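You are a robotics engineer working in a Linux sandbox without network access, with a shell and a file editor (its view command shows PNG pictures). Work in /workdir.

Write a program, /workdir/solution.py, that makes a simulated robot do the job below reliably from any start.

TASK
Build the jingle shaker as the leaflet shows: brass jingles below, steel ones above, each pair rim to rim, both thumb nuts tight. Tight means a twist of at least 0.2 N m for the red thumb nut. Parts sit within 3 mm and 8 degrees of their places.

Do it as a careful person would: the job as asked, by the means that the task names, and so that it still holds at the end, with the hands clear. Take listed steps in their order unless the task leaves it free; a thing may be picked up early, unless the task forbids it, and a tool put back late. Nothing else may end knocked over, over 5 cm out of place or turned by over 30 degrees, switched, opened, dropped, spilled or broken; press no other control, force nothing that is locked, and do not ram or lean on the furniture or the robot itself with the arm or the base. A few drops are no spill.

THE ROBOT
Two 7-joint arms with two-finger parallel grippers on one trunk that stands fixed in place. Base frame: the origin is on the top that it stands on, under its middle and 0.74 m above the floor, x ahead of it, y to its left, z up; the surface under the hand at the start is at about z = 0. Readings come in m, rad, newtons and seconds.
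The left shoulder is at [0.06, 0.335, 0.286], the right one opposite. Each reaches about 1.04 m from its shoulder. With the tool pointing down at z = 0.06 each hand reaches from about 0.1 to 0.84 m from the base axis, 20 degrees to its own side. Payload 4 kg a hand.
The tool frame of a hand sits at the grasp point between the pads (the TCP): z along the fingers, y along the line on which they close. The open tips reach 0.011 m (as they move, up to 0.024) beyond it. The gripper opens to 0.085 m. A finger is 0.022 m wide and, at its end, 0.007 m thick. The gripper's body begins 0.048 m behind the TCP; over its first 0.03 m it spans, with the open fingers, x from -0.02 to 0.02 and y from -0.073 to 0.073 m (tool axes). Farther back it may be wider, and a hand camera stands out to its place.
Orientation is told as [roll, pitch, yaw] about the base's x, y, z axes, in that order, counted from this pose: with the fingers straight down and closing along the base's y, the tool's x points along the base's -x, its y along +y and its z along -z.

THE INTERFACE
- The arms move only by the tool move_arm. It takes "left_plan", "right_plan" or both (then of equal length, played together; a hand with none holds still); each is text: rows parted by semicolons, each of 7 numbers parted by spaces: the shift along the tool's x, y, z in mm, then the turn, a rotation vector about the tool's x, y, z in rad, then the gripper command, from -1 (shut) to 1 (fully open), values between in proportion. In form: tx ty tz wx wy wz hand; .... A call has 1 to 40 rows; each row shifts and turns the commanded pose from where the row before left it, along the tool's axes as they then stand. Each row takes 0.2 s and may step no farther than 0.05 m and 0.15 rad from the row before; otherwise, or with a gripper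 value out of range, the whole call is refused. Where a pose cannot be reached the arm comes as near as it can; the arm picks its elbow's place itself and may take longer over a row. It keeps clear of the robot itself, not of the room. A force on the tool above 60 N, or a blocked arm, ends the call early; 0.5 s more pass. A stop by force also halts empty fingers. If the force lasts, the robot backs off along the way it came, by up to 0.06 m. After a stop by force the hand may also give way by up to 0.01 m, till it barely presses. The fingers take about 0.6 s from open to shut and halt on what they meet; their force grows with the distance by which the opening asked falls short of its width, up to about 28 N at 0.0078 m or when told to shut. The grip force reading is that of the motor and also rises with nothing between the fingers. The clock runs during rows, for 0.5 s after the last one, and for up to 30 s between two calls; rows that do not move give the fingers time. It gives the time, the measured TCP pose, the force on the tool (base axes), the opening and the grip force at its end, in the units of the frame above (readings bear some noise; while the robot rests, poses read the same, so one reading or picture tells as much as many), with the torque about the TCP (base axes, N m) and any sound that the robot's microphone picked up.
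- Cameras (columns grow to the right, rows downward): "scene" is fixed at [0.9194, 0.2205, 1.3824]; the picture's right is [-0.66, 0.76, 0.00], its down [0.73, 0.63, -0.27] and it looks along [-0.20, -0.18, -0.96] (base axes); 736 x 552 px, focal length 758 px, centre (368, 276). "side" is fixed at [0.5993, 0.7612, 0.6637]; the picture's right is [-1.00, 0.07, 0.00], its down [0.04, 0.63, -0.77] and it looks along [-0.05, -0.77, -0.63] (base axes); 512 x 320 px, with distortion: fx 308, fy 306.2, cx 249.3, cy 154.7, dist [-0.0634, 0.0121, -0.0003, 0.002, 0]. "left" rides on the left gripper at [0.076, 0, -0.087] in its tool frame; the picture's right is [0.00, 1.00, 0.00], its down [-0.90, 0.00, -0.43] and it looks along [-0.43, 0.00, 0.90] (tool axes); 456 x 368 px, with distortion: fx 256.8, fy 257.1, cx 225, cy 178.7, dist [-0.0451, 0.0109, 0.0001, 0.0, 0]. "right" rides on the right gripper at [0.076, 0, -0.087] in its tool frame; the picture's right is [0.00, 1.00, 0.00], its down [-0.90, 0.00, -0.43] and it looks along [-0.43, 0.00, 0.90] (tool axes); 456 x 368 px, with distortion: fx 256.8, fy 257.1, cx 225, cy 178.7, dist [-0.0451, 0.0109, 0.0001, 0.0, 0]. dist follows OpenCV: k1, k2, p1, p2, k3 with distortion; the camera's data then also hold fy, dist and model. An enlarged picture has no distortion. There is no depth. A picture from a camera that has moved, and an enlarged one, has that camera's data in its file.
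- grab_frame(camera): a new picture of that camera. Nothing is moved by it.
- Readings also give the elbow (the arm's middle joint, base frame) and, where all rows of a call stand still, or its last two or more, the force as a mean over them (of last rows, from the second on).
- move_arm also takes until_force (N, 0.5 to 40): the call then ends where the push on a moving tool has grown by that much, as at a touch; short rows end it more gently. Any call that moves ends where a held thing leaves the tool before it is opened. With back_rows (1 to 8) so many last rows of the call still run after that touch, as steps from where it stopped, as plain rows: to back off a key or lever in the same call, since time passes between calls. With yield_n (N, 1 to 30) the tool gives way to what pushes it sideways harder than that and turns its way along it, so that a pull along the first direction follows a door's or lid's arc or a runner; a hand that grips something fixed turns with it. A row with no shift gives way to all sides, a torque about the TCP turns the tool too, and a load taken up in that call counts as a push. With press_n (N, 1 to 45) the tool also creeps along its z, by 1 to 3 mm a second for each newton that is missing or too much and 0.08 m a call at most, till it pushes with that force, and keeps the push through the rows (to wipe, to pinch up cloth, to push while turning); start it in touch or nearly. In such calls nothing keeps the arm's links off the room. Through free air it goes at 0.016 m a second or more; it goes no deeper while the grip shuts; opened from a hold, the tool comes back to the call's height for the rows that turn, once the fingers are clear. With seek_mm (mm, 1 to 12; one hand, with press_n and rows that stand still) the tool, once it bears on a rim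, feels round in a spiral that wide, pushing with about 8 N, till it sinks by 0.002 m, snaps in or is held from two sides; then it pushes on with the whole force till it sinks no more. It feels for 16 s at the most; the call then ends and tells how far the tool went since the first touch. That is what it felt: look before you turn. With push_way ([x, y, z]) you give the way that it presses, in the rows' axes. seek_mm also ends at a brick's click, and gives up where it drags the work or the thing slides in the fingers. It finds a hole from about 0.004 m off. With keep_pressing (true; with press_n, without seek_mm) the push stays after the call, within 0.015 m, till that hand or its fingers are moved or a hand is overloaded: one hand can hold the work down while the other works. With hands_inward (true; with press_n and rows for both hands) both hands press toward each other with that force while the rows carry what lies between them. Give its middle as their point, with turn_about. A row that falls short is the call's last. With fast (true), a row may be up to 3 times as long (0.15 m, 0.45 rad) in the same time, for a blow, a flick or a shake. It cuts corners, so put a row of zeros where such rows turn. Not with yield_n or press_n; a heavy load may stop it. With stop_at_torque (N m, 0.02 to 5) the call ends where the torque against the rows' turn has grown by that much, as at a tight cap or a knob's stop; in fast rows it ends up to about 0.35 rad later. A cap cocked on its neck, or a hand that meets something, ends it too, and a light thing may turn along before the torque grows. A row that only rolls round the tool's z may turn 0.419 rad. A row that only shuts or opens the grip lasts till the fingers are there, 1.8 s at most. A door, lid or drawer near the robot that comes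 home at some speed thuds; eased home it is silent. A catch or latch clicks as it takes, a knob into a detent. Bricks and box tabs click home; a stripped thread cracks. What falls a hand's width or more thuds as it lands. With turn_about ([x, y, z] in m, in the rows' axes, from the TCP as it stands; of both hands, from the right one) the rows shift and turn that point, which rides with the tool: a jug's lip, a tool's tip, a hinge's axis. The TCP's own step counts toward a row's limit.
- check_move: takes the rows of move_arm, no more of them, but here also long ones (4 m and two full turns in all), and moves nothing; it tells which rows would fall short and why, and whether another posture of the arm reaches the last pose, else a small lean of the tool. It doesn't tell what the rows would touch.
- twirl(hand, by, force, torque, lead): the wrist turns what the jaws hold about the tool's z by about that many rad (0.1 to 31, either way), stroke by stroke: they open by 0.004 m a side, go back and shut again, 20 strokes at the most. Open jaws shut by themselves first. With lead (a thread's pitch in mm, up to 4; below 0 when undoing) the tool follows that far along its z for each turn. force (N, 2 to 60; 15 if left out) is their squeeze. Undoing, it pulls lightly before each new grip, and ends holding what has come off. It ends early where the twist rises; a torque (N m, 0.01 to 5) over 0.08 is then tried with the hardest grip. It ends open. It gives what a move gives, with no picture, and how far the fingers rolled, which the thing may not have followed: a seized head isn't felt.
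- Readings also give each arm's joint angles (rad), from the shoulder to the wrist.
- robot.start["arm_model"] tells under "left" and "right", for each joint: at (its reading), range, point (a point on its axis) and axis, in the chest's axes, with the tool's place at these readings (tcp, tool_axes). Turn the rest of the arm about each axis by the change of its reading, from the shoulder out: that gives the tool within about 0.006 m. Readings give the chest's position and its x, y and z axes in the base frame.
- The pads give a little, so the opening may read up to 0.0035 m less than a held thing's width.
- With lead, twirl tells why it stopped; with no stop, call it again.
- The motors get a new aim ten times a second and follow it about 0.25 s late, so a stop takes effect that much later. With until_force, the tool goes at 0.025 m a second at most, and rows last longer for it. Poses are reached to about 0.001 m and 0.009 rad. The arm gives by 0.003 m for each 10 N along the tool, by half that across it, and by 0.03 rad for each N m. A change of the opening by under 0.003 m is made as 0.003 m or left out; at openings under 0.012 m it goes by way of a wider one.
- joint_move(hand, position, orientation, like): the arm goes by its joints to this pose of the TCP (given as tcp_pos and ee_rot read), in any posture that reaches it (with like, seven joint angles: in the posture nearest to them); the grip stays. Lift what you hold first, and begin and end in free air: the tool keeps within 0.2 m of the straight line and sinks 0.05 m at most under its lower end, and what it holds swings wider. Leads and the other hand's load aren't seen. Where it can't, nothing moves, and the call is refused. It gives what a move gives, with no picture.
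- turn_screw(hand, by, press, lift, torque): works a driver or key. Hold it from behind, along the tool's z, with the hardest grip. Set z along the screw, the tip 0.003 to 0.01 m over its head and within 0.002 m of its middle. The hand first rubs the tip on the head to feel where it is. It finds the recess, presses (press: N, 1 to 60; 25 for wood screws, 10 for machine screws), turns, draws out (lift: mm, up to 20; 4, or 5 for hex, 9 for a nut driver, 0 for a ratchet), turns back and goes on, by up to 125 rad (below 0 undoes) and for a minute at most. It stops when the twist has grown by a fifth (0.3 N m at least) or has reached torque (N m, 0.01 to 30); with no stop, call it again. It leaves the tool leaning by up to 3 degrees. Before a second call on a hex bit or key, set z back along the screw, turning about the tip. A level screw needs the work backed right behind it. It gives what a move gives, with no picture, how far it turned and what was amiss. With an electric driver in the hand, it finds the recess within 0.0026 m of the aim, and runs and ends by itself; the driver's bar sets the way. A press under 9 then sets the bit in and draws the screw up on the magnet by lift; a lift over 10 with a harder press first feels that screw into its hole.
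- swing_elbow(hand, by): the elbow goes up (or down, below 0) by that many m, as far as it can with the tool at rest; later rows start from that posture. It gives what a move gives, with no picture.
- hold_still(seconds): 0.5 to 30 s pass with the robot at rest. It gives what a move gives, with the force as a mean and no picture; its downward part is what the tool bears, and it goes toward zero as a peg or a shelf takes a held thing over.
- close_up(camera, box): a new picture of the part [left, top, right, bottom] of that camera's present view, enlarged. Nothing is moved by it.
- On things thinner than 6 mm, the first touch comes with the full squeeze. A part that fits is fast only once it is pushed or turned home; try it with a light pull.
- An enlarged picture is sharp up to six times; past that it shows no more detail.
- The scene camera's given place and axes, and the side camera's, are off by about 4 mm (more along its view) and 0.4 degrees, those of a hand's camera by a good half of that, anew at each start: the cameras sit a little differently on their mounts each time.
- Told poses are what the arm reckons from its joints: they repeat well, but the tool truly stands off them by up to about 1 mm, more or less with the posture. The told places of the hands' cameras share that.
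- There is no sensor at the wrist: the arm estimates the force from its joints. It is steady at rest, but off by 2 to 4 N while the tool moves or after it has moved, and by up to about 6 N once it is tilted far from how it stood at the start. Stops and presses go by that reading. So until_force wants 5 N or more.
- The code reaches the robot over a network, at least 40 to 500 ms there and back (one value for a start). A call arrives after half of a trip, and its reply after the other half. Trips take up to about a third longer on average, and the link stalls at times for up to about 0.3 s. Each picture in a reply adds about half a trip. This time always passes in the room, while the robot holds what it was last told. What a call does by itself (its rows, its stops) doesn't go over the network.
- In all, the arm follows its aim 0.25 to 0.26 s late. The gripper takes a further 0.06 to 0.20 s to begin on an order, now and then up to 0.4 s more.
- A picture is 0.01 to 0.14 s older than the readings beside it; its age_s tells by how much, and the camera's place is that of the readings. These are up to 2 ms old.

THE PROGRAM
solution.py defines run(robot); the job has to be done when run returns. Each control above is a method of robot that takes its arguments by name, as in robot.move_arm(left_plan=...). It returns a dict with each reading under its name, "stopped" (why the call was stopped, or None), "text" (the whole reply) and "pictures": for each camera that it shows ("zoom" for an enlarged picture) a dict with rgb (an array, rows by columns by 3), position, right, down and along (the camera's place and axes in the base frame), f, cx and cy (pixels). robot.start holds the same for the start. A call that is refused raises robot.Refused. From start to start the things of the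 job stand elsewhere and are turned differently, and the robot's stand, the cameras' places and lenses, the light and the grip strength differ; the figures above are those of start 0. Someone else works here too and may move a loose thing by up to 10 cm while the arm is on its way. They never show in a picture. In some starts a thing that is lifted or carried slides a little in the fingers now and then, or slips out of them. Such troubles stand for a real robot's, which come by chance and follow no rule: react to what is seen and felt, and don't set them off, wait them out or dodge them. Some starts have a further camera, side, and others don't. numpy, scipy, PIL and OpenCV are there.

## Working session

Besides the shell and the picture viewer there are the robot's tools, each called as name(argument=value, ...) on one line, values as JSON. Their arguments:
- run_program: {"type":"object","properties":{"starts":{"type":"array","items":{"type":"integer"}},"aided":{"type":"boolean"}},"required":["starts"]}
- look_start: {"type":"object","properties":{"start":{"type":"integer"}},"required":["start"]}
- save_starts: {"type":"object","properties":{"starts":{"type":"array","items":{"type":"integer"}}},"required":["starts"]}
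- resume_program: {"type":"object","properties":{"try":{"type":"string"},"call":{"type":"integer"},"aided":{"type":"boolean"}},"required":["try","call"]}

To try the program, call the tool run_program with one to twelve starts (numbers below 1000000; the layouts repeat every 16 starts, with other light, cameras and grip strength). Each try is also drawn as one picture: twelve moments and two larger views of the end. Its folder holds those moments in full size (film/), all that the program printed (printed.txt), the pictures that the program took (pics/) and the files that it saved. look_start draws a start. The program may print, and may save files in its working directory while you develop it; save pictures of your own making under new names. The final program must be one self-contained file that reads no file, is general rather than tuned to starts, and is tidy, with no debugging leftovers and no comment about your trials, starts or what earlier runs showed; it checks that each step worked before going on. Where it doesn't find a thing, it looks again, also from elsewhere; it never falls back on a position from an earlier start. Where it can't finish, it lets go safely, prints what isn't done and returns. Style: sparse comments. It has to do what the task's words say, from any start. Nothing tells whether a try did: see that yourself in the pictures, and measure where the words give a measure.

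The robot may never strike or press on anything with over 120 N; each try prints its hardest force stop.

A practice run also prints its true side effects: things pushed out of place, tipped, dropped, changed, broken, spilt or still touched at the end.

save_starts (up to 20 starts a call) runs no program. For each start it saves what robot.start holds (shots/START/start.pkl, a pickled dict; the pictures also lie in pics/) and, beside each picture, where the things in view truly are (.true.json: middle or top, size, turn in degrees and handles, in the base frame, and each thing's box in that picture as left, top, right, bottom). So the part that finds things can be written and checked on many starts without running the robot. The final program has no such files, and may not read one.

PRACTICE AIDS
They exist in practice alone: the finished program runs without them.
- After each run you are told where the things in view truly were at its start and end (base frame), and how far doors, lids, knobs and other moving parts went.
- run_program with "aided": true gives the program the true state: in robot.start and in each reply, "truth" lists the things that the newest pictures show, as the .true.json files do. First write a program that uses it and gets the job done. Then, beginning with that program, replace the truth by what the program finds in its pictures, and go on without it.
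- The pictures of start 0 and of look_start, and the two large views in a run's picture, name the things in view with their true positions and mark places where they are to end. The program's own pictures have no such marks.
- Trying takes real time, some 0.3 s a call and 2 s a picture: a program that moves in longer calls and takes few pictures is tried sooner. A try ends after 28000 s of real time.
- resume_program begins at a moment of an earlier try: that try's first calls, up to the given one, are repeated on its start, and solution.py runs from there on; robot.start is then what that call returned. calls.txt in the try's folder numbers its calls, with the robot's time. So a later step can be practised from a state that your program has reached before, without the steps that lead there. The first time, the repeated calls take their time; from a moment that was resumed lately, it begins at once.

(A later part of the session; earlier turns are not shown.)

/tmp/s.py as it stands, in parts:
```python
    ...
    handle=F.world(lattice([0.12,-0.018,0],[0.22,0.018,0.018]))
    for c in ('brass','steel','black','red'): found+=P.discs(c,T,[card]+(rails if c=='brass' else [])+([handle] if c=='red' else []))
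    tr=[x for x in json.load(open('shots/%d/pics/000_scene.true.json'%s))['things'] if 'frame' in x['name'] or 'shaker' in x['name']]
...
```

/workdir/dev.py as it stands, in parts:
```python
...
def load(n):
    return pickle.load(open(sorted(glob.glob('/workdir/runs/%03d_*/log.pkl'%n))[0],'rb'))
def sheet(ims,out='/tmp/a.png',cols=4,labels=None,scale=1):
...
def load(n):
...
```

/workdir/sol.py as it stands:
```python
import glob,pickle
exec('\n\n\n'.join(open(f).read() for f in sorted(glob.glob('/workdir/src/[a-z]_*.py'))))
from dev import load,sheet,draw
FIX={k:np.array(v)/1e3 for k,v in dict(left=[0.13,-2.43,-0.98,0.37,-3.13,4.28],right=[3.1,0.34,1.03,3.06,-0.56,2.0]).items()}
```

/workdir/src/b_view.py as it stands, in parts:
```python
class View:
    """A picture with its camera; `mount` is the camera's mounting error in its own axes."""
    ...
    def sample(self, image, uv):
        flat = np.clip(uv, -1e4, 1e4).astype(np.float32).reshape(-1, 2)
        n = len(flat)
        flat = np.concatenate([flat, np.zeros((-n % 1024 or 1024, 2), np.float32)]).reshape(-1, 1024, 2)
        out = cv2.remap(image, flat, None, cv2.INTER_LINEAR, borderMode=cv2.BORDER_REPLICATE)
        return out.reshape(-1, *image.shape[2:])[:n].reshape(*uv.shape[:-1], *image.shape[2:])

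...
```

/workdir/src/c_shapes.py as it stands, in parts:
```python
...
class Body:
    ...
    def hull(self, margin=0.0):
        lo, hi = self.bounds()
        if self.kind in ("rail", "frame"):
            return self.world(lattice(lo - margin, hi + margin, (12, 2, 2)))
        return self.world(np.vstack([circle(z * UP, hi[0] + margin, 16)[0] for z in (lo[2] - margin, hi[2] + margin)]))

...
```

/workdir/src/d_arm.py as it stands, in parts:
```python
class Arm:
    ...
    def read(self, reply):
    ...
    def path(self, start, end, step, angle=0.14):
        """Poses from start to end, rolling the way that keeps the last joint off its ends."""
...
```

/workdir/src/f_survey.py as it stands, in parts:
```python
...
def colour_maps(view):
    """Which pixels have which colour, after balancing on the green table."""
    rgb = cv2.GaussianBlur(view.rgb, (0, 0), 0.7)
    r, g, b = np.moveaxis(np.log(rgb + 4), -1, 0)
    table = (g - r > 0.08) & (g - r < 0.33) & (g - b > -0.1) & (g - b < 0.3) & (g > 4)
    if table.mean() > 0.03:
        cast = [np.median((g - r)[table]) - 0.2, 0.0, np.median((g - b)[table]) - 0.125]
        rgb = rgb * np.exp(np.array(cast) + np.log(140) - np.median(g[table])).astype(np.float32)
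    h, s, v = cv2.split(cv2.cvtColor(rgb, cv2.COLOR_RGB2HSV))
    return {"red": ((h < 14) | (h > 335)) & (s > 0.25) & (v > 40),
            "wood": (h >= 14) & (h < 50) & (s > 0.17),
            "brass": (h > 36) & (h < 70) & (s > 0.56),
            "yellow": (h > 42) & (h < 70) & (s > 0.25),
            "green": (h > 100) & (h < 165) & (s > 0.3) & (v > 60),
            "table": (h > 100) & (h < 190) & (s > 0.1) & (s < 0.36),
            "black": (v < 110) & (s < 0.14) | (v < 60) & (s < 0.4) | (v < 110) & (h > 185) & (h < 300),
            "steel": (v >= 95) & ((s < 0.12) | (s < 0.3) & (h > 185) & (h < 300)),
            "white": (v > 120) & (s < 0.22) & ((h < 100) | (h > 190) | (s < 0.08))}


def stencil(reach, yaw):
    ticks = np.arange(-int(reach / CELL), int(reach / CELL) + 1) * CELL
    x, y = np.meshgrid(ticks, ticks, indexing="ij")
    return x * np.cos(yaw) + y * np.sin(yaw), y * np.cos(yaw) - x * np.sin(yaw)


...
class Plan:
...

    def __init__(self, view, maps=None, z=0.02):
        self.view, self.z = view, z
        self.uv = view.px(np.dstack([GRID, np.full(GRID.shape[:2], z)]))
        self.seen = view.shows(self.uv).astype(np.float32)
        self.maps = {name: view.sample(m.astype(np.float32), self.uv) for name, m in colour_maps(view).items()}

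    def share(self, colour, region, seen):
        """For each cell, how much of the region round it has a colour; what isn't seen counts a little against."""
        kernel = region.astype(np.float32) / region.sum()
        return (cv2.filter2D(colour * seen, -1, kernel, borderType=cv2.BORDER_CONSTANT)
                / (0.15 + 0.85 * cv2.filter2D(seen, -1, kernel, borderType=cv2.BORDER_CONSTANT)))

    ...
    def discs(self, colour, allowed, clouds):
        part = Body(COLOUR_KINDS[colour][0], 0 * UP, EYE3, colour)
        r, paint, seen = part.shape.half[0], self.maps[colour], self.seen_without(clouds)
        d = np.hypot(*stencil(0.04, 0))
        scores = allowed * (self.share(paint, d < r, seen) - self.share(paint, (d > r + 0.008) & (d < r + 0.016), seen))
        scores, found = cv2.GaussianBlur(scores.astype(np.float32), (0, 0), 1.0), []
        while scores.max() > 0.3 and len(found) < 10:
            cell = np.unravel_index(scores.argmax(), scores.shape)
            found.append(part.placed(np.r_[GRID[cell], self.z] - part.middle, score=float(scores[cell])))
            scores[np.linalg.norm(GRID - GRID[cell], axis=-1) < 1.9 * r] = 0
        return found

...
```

View /tmp/a.png

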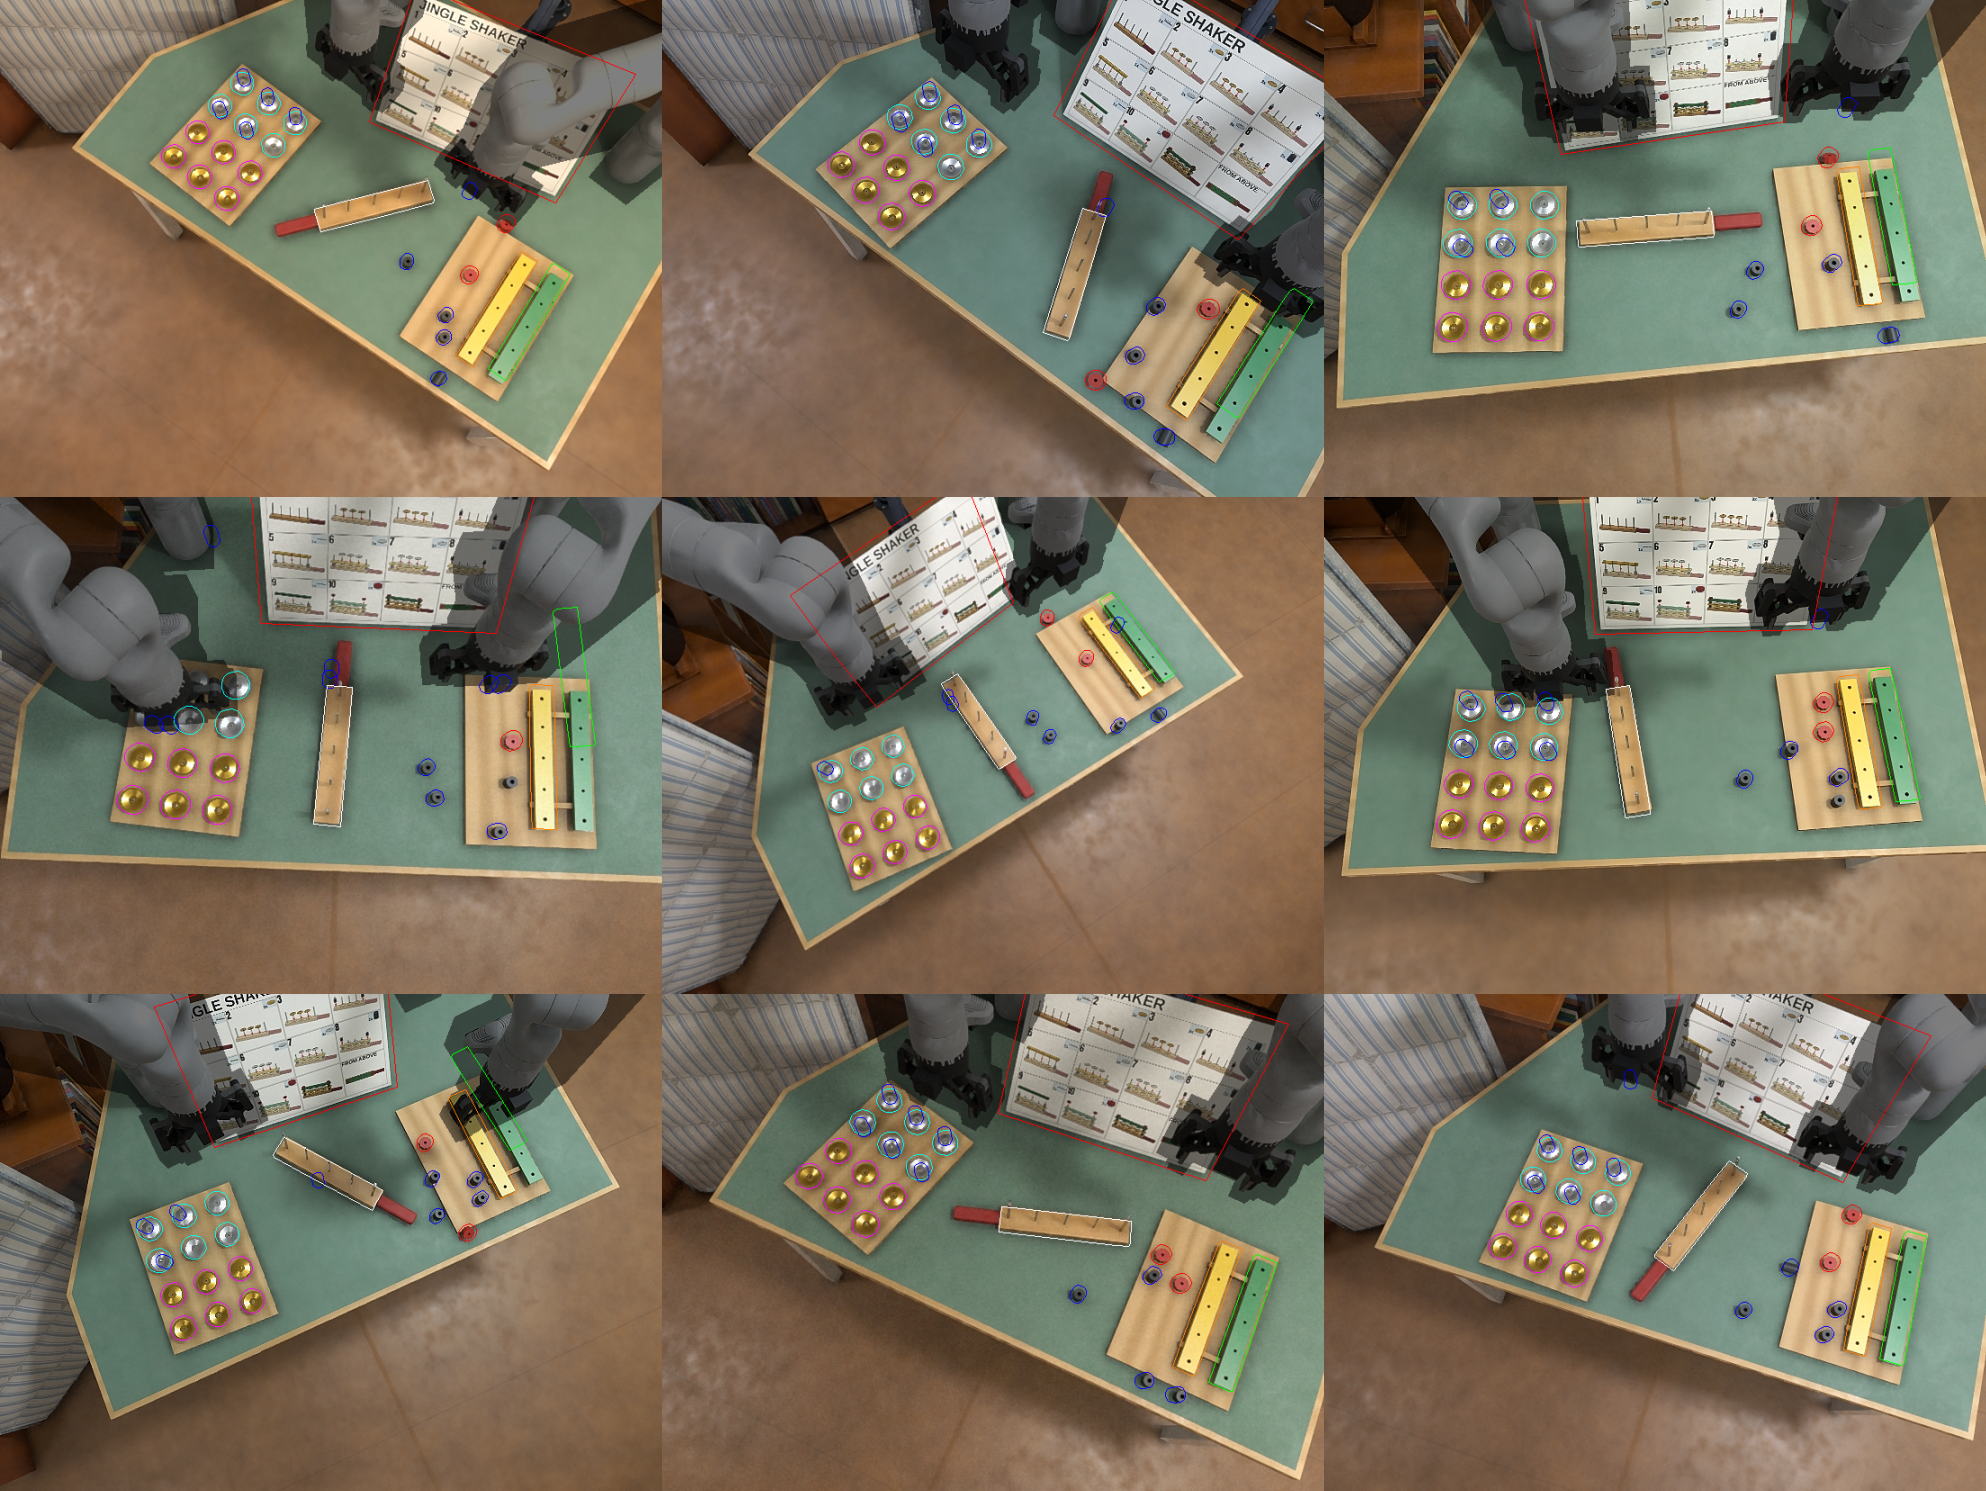

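```bash
cd /workdir && cat > /tmp/c.py <<'EOF'
import sys,time,json; sys.path.insert(0,'/workdir')
from sol import *
def bal(view):
    rgb = cv2.GaussianBlur(view.rgb, (0, 0), 0.7)
    r, g, b = np.moveaxis(np.log(rgb + 4), -1, 0)
    table = (g - r > 0.08) & (g - r < 0.33) & (g - b > -0.1) & (g - b < 0.3) & (g > 4)
    cast = [np.median((g - r)[table]) - 0.2, 0.0, np.median((g - b)[table]) - 0.125]
    return rgb * np.exp(np.array(cast) + np.log(140) - np.median(g[table])).astype(np.float32)
ims=[]
for s,cam in ((2,'scene'),(3,'scene'),(6,'scene'),(15,'scene'),(26,'scene'),(3,'left'),(6,'left'),(9,'left')):
    v=View(pickle.load(open('shots/%d/start.pkl'%s,'rb'))['pictures'][cam]); rgb=bal(v)
    g=np.stack([*np.meshgrid(np.arange(0.3,0.76,0.0015),np.arange(0.05,0.5,0.0015),indexing='ij'),np.full((307,300),0.02)],-1)
    if s==26: g-=[0.2,0,0]
    c=v.sample(rgb,v.px(g)); R,G,B=np.moveaxis(c,-1,0)
    green=np.clip((G-R-35)/20,0,1)*(G>B)
    V=c.max(-1); ch=np.hypot((G-R)*1.8,(R+G)/2-B)
    dark=np.clip((135-V)/30,0,1)*np.clip((0.36-ch/(V+10))/0.15,0,1)
    ims.append(np.hstack([np.clip(c,0,255),np.dstack([dark*255,green*255,0*dark])]))
sheet(ims,cols=3)
EOF
python /tmp/c.py
```

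```text
(no output)
```

View /tmp/a.png

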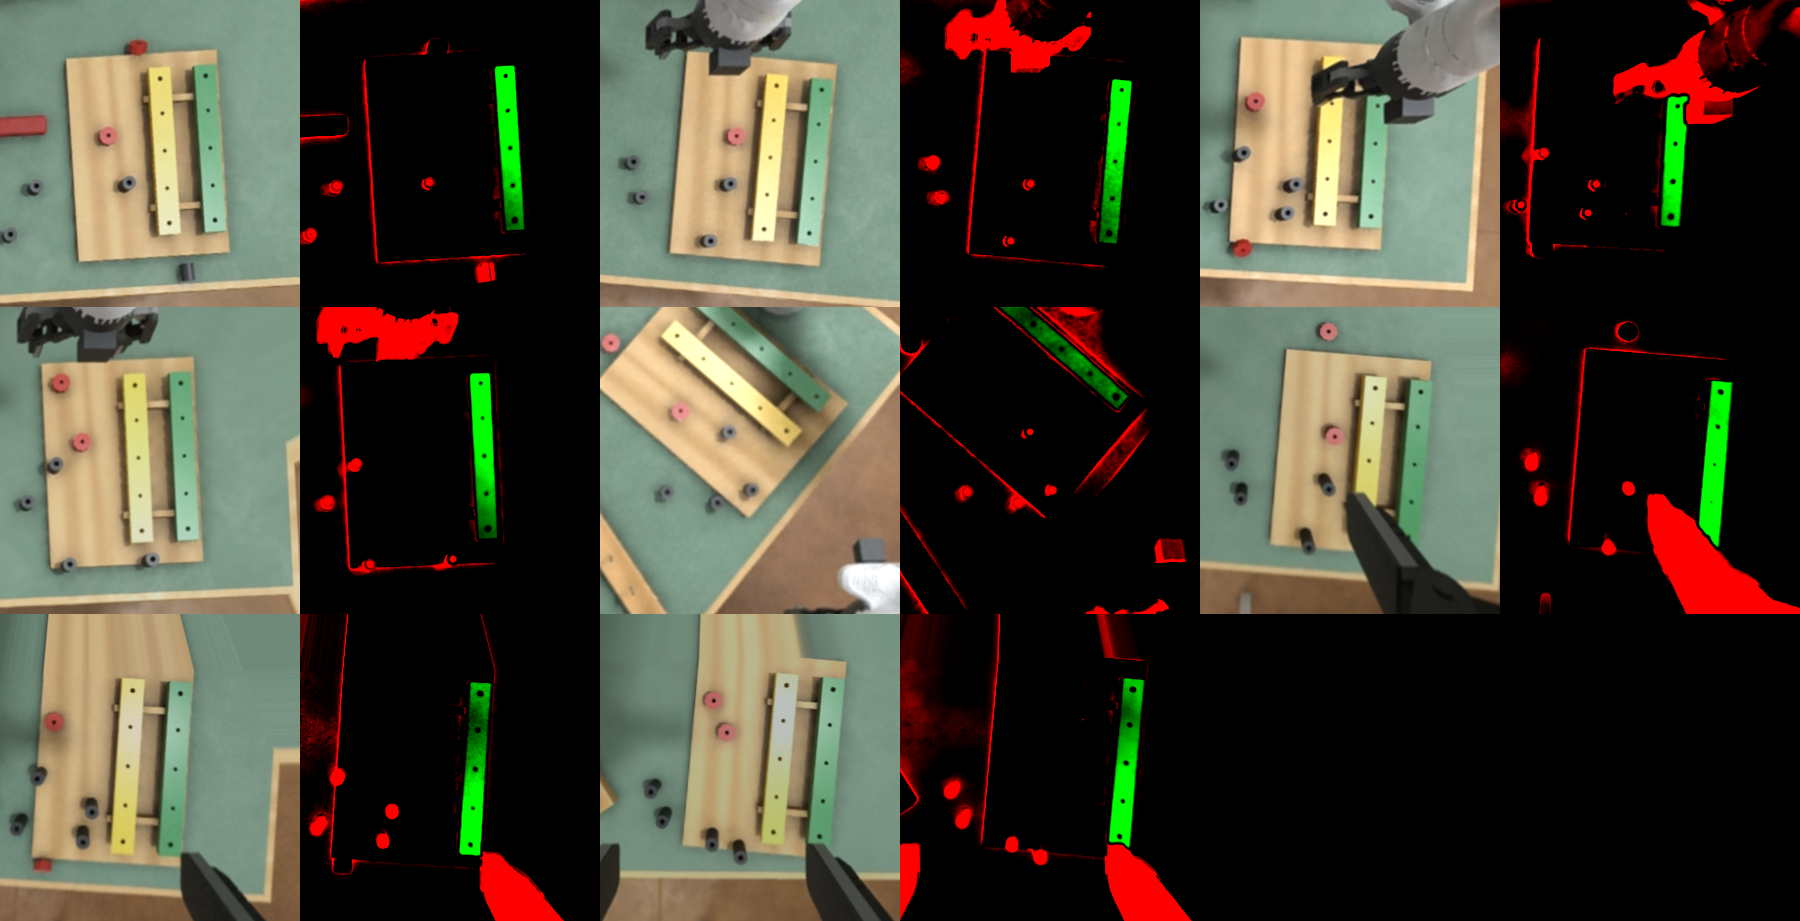

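```bash
cd /workdir && python - <<'EOF'
s=open('src/f_survey.py').read()
old=s[s.index('    h, s, v = cv2.split'):s.index('def stencil')]
new='''    h, s, v = cv2.split(cv2.cvtColor(rgb, cv2.COLOR_RGB2HSV))
    r, g, b = cv2.split(rgb)
    chroma = np.hypot(1.8 * (g - r), (r + g) / 2 - b) / (v + 10)
    around = cv2.medianBlur(np.clip(v, 1, 255).astype(np.uint8), 51)
    dark = np.clip((0.9 - v / around) / 0.25, 0, 1) * np.clip((0.42 - chroma) / 0.12, 0, 1)
    return {"red": ((h < 14) | (h > 335)) & (s > 0.25) & (v > 40),
            "brass": (h > 36) & (h < 70) & (s > 0.56),
            "yellow": (h > 42) & (h < 70) & (s > 0.2),
            "green": ((g - r > 38) | (s > 0.33) & (v > 60)) & (h > 100) & (h < 165),
            "table": (h > 100) & (h < 190) & (s > 0.1) & (s < 0.36),
            "black": np.maximum(dark, (chroma < 0.16) & (g - r < 12) & (b > r - 6) & (v < 170)),
            "steel": (v >= 95) & ((s < 0.12) | (s < 0.3) & (h > 185) & (h < 300)),
            "white": (v > 120) & (s < 0.22) & ((h < 100) | (h > 190) | (s < 0.08))}


'''
s=s.replace(old,new)
s=s.replace('def __init__(self, view, maps=None, z=0.02)','def __init__(self, view, z=0.02)')
s=s.replace('''        scores = allowed * (self.share(paint, d < r, seen) -''','''        scores = allowed * seen * (self.share(paint, d < r, seen) -''')
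open('src/f_survey.py','w').write(s)
s=open('/tmp/s.py').read()
s=s.replace("+([handle] if c=='red' else [])","+([handle] if c=='red' else [])+([b.hull(0.002) for b in found if b.colour in('steel','yellow','green')]+[F.hull()] if c=='black' else [])")
open('/tmp/s.py','w').write(s)
EOF
python /tmp/s.py scene "list(range(16))+[16,18,26,28,42,1002,50010]" | cut -d'|' -f3-
```

```text
 black 95 88 88 78 69 55 51 50 45 42 | red 83 78 | yellow 99 | green 95
 black 88 82 81 81 57 55 54 50 50 49 | red 86 85 | yellow 97 | green 97
 black 90 88 86 78 58 49 46 42 42 41 | red 81 75 | yellow 92 | green 95
 black 91 91 85 84 65 63 62 61 57 57 | red 81 | yellow 99 | green 94
 black 90 87 76 75 57 57 57 55 55 54 | red 89 81 | yellow 99 | green 97
 black 92 85 84 72 54 53 52 52 49 48 | red 82 82 | yellow 99 | green 97
 black 83 82 70 67 58 56 55 55 54 50 | red 85 83 | yellow 91 | green 86
 black 92 88 84 83 48 39 38 36 34 32 | red 82 81 | yellow 99 | green 97
 black 93 85 85 75 56 52 49 48 47 47 | red 83 81 | yellow 99 | green 96
 black 94 88 87 84 75 52 48 48 46 46 | red 84 82 | yellow 95 | green 94
 black 92 74 71 69 60 60 59 59 56 55 | red 87 82 | yellow 93 | green 86
 black 95 90 83 78 55 46 41 39 38 38 | red 86 83 | yellow 99 | green 97
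 black 93 91 89 76 60 59 52 51 50 49 | red 83 73 | yellow 99 | green 97
 black 93 93 89 83 61 59 59 52 46 45 | red 83 82 | yellow 98 | green 96
 black 91 89 84 75 53 52 48 48 46 44 | red 83 80 | yellow 99 | green 99
 black 90 80 78 69 58 58 53 52 48 47 | red 80 79 | yellow 88 | green 96
 black 93 90 86 80 56 53 52 52 51 50 | red 81 | yellow 97 | green 93
 black 89 89 89 70 60 57 47 47 46 44 | red 83 73 | yellow 99 | green 99
 black 92 89 86 79 63 61 54 54 53 50 | red 86 77 | yellow 99 | green 81
 black 92 91 83 76 62 59 59 50 49 47 | red 84 78 | yellow 99 | green 96
 black 92 89 76 64 58 51 51 49 49 46 | red  | yellow 74 | green 88
 black 92 89 79 72 71 71 68 60 57 55 | red 89 | yellow  | green 66
 black 73 70 69 56 56 53 51 47 46 46 | red  | yellow 72 | green 71
```

View /tmp/b.png

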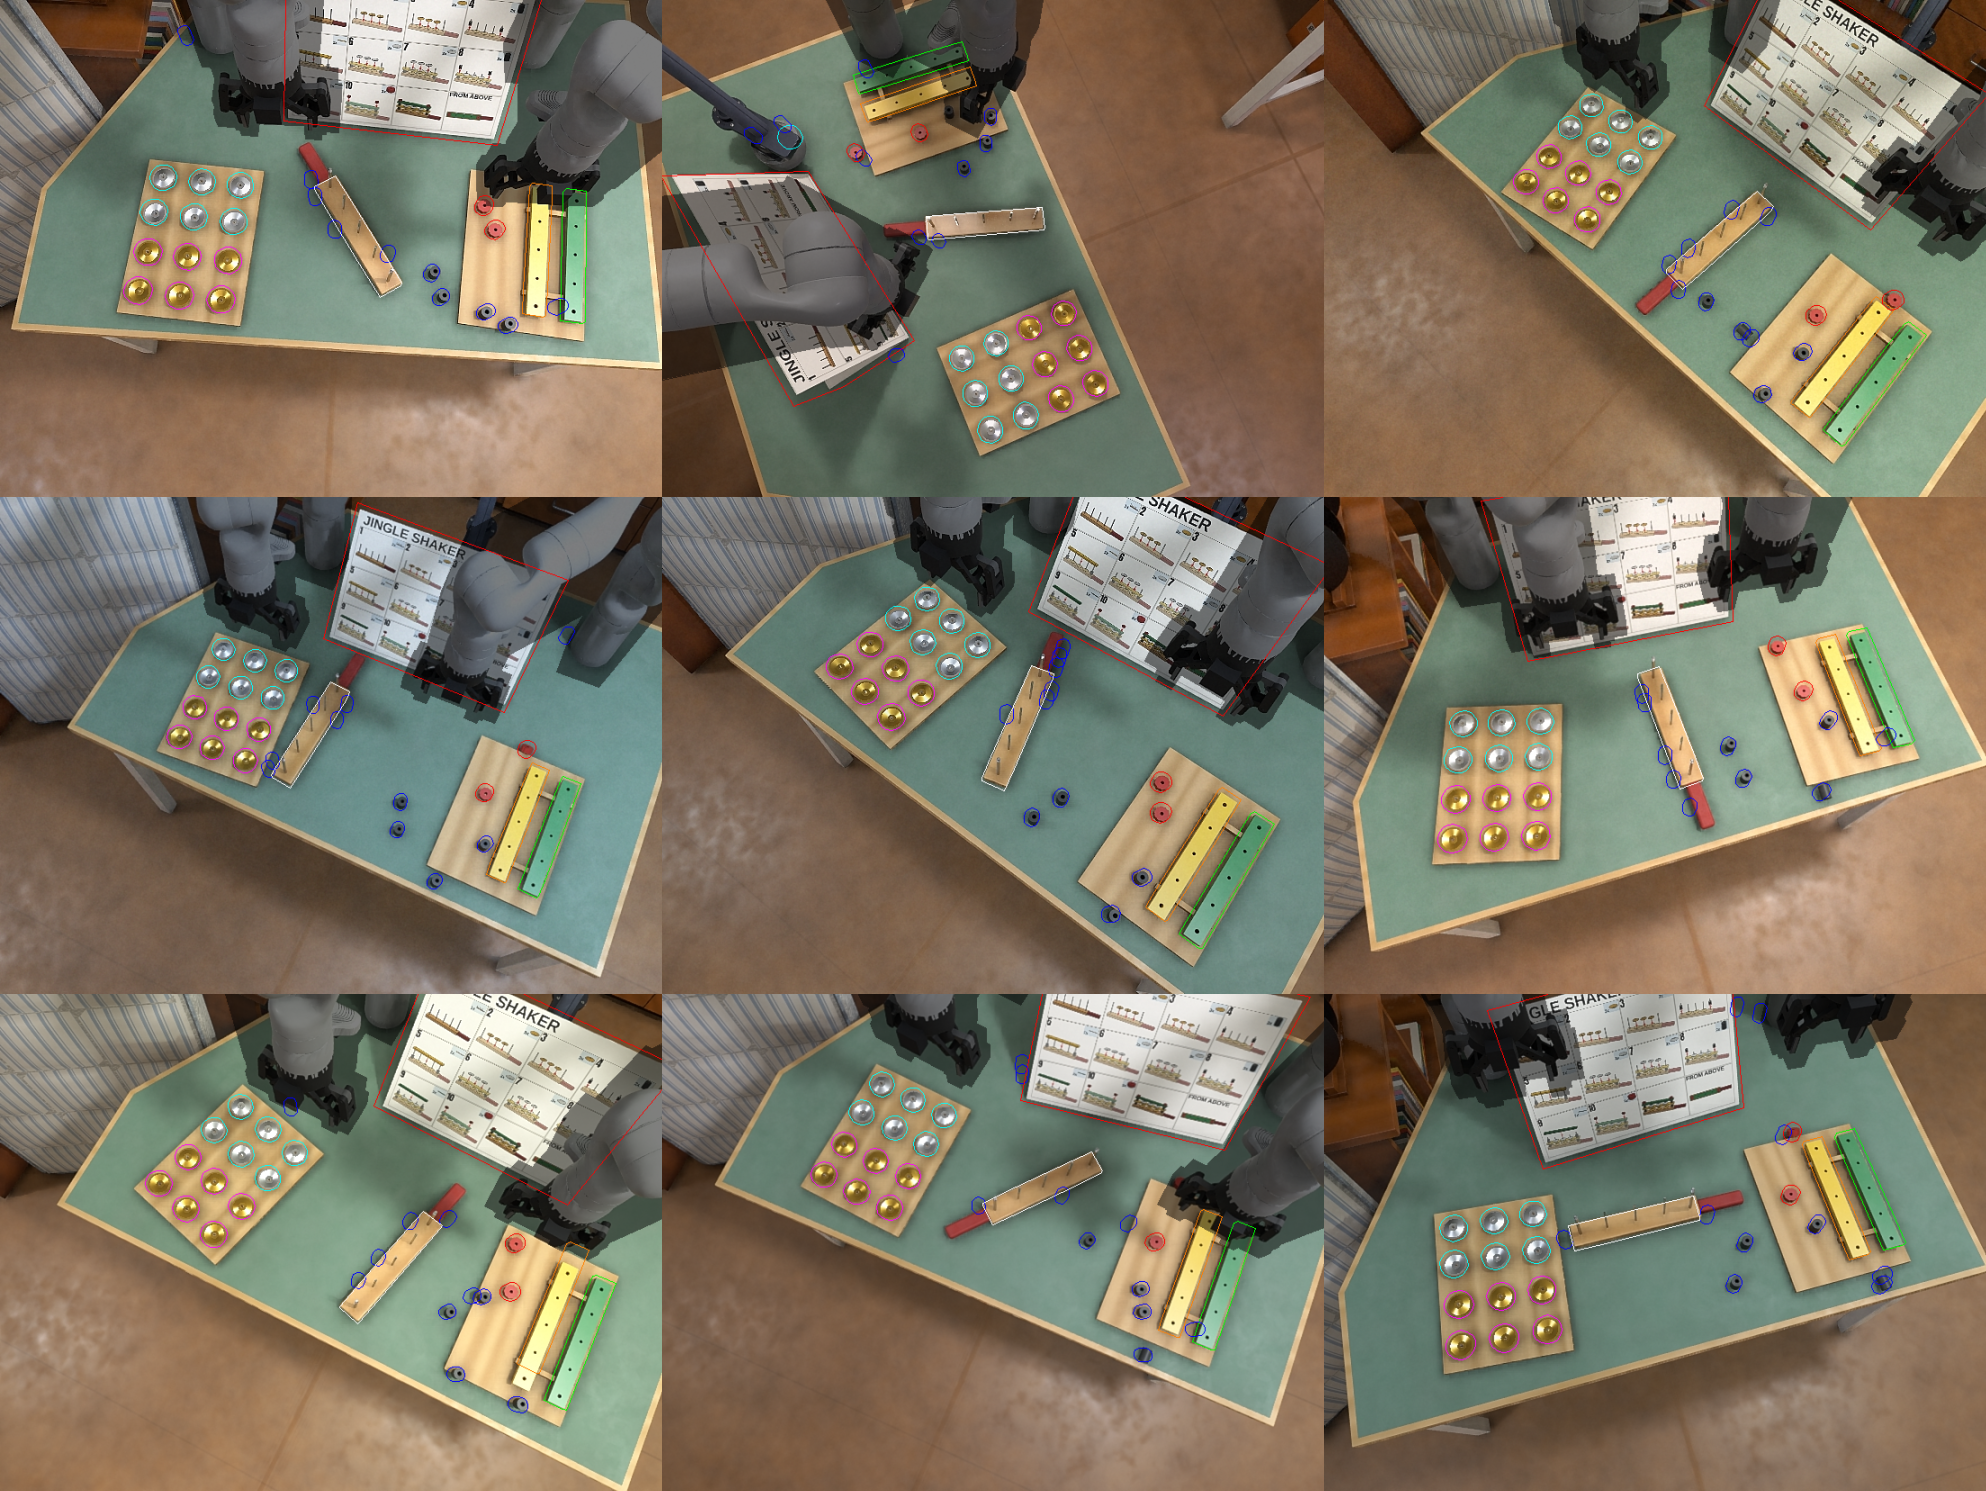

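```bash
cd /workdir && python - <<'EOF'
import json,pickle,numpy as np
for s in list(range(16))+[1002,50010]:
    T=json.load(open('shots/%d/pics/000_scene.true.json'%s))['things']
    d=pickle.load(open('shots/%d/start.pkl'%s,'rb'))
    p=d['pictures']['left']; 
    print(s,[(t['name'][:9],t['centre'][2],t['size']) for t in T if 'frame' in t['name'] or 'rail' in t['name']],d['chest position'],np.round(np.array(p['position'])-d['left_tcp_pos'],4),p['f'],p['rgb'].shape,d['pictures']['scene']['rgb'].shape)
print([t['name'] for t in T])
EOF
cut -c1-260 runs/009_start0/printed.txt | tail -32
```

```text
0 [('shaker fr', 0.051, [0.34, 0.046, 0.101]), ('yellow sh', 0.026, [0.25, 0.032, 0.01])] [0.0, -0.0001, 0.2859] [-0.075   0.      0.0871] 256.8 (368, 456, 3) (552, 736, 3)
1 [('shaker fr', 0.051, [0.34, 0.046, 0.101]), ('yellow sh', 0.026, [0.25, 0.032, 0.01])] [-0.0, 0.0001, 0.2857] [-0.075   0.0001  0.0871] 256.8 (368, 456, 3) (552, 736, 3)
2 [('shaker fr', 0.051, [0.34, 0.046, 0.101]), ('yellow sh', 0.026, [0.25, 0.032, 0.01])] [0.0, -0.0, 0.2858] [-0.0749  0.0003  0.0868] 256.8 (368, 456, 3) (552, 736, 3)
3 [('shaker fr', 0.051, [0.34, 0.046, 0.101]), ('yellow sh', 0.026, [0.25, 0.032, 0.01])] [0.0, -0.0, 0.2856] [-0.075  -0.0001  0.0868] 256.8 (368, 456, 3) (552, 736, 3)
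4 [('shaker fr', 0.051, [0.34, 0.046, 0.101]), ('yellow sh', 0.026, [0.25, 0.032, 0.01])] [0.0, -0.0001, 0.2859] [-0.0751  0.0002  0.0872] 256.8 (368, 456, 3) (552, 736, 3)
5 [('shaker fr', 0.051, [0.34, 0.046, 0.101]), ('yellow sh', 0.026, [0.25, 0.032, 0.01])] [0.0001, -0.0001, 0.2857] [-0.0749  0.0001  0.0871] 256.8 (368, 456, 3) (552, 736, 3)
6 [('shaker fr', 0.051, [0.34, 0.046, 0.101]), ('yellow sh', 0.026, [0.25, 0.032, 0.01])] [0.0002, 0.0003, 0.2859] [-0.075   0.0002  0.0871] 256.8 (368, 456, 3) (552, 736, 3)
7 [('shaker fr', 0.051, [0.34, 0.046, 0.101]), ('yellow sh', 0.026, [0.25, 0.032, 0.01])] [0.0001, -0.0001, 0.286] [-0.0748  0.      0.0874] 256.8 (368, 456, 3) (552, 736, 3)
8 [('shaker fr', 0.051, [0.34, 0.046, 0.101]), ('yellow sh', 0.026, [0.25, 0.032, 0.01])] [0.0001, -0.0, 0.2859] [-0.0747 -0.0001  0.0874] 256.8 (368, 456, 3) (552, 736, 3)
9 [('shaker fr', 0.051, [0.34, 0.046, 0.101]), ('yellow sh', 0.026, [0.25, 0.032, 0.01])] [-0.0, 0.0001, 0.2857] [-0.0748 -0.0001  0.087 ] 256.8 (368, 456, 3) (552, 736, 3)
10 [('shaker fr', 0.051, [0.34, 0.046, 0.101]), ('yellow sh', 0.026, [0.25, 0.032, 0.01])] [-0.0, 0.0002, 0.2859] [-0.0749  0.      0.0875] 256.8 (368, 456, 3) (552, 736, 3)
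11 [('shaker fr', 0.051, [0.34, 0.046, 0.101]), ('yellow sh', 0.026, [0.25, 0.032, 0.01])] [-0.0001, -0.0, 0.2857] [-0.0749  0.0004  0.0873] 256.8 (368, 456, 3) (552, 736, 3)
12 [('shaker fr', 0.051, [0.34, 0.046, 0.101]), ('yellow sh', 0.026, [0.25, 0.032, 0.01])] [0.0, -0.0002, 0.2858] [-0.0751  0.0003  0.0872] 256.8 (368, 456, 3) (552, 736, 3)
13 [('shaker fr', 0.051, [0.34, 0.046, 0.101]), ('yellow sh', 0.026, [0.25, 0.032, 0.01])] [0.0, 0.0, 0.2859] [-0.075   0.0002  0.0874] 256.8 (368, 456, 3) (552, 736, 3)
14 [('shaker fr', 0.051, [0.34, 0.046, 0.101]), ('yellow sh', 0.026, [0.25, 0.032, 0.01])] [-0.0002, 0.0001, 0.2858] [-0.075  0.     0.087] 256.8 (368, 456, 3) (552, 736, 3)
15 [('shaker fr', 0.051, [0.34, 0.046, 0.101]), ('yellow sh', 0.026, [0.25, 0.032, 0.01])] [-0.0, 0.0001, 0.2859] [-0.0749  0.0001  0.087 ] 256.8 (368, 456, 3) (552, 736, 3)
1002 [('shaker fr', 0.051, [0.34, 0.046, 0.101]), ('yellow sh', 0.026, [0.25, 0.032, 0.01])] [0.0001, -0.0001, 0.2859] [-0.0752  0.0002  0.0869] 256.8 (368, 456, 3) (552, 736, 3)
50010 [('shaker fr', 0.051, [0.34, 0.046, 0.101]), ('yellow sh', 0.026, [0.25, 0.032, 0.01])] [0.0001, 0.0001, 0.286] [-0.075  0.     0.087] 256.8 (368, 456, 3) (552, 736, 3)
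['shaker frame', 'brass jingle', 'brass jingle', 'brass jingle', 'brass jingle', 'brass jingle', 'brass jingle', 'shaker spacer', 'shaker spacer', 'yellow shaker rail', 'steel jingle', 'steel jingle', 'steel jingle', 'steel jingle', 'steel jingle', 'steel jingle']
l t 21.1 p [0.4059 0.036  0.1277] err [-0.2 -0.2  0.4] [ 1 -2  1] F [-0.9  1.1  0.9] T [-0.26, -0.18, 0.01] w 0.0269 27.8 q [ 0.64  0.55 -0.09  1.75  0.06  0.85  0.38]  
l t 22.3 p [0.406  0.036  0.1254] err [-0.1 -0.2 -0.4] [ 1 -2  1] F [-0.4  1.3  1. ] T [-0.29, -0.04, 0.0] w 0.0269 27.5 q [ 0.64  0.55 -0.09  1.75  0.06  0.84  0.38]  
l t 31.8 p [0.407  0.0359 0.1255] err [ 0.9 -0.3 -0.3] [   -5    -3 -3003] F [-0.4  1.1  1.4] T [-0.13, -0.13, -0.04] w 0.0409 0.0 q [ 0.11  0.79 -0.99  1.72  0.74  1.05  2.79]  {'fingers rolled': 3.002, 'strokes': 2}
l t 64.0 p [0.4074 0.0375 0.124 ] err [ 1.3  1.3 -1.8] [    2    -4 -3017] F [-0.5  0.5  1. ] T [-0.07, -0.06, -0.1] w 0.0409 0.1 q [ 0.08  0.82 -1.04  1.73  0.8   1.08  2.76]  {'fingers rolled': 6.301, 'strokes': 3}
l t 96.3 p [0.4082 0.0367 0.1226] err [ 2.1  0.6 -3.2] [    2    -4 -3036] F [0.5 2.1 0.8] T [-0.3, 0.06, -0.1] w 0.0409 0.1 q [ 0.08  0.83 -1.06  1.73  0.82  1.08  2.77]  {'fingers rolled': 6.301, 'strokes': 3}
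l t 168.1 p [0.4107 0.0372 0.1213] err [ 4.6  1.  -4.5] [  11   10 3081] F [-0.3  1.7  0.8] T [-0.21, -0.12, -0.04] w 0.0409 0.1 q [ 0.05  0.87 -1.11  1.72  0.85  1.12  2.92]  {'fingers rolled': 15.882, 'strokes': 6}
l t 230.9 p [0.4115 0.0379 0.1196] err [ 5.4  1.8 -6.2] [ -12    3 -626] F [-0.7  0.  -0.9] T [-0.04, -0.18, -0.05] w 0.0403 0.0 q [ 0.38  0.62 -0.46  1.74  0.33  0.86  0.78] the twist at the wrist rose to the torque asked for {'fingers rolled': 9.634, 'stroke
l t 243.3 p [0.4112 0.0379 0.1196] err [ 5.1  1.8 -6.2] [  -10    -1 -1018] F [-1.1  1.2  2. ] T [-0.17, -0.18, -0.13] w 0.0395 0.0 q [ 0.32  0.64 -0.56  1.74  0.42  0.88  1.1 ] the twist at the wrist rose to the torque asked for {'fingers rolled': 0.209, 'str
t: 243.3
left_tcp_pos: [0.4112, 0.0379, 0.1196]
left_ee_rot: [-0.002, 0.009, 0.983]
left_contact_force: [-1.1, 1.2, 2.0]
left_mean force: [-1.07, 1.21, 1.88]
left_wrist_torque: [-0.17, -0.18, -0.13]
left_width: 0.0395
left_grip_force: 0.0
left_joint angles: [0.318, 0.641, -0.565, 1.735, 0.415, 0.883, 1.101]
left_elbow: [0.298, 0.2592, 0.6249]
right_tcp_pos: [0.4503, -0.3, 0.2]
right_ee_rot: [0.002, 0.0, 0.002]
right_contact_force: [1.6, 0.6, -0.1]
right_mean force: [1.57, 0.53, -0.16]
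right_wrist_torque: [-0.14, 0.27, -0.09]
right_width: 0.0851
right_grip_force: 0.1
right_joint angles: [-0.372, 0.382, -0.595, 1.833, 0.25, 1.002, 2.819]
right_elbow: [0.2011, -0.392, 0.678]
chest position: [0.0, -0.0001, 0.2859]
chest axes: [[1.0, 0.0, 0.0], [0.0, 1.0, 0.0], [0.0, 0.0, 1.0]]
fingers rolled: 0.209
strokes: 2
stopped: the twist at the wrist rose to the torque asked for
```

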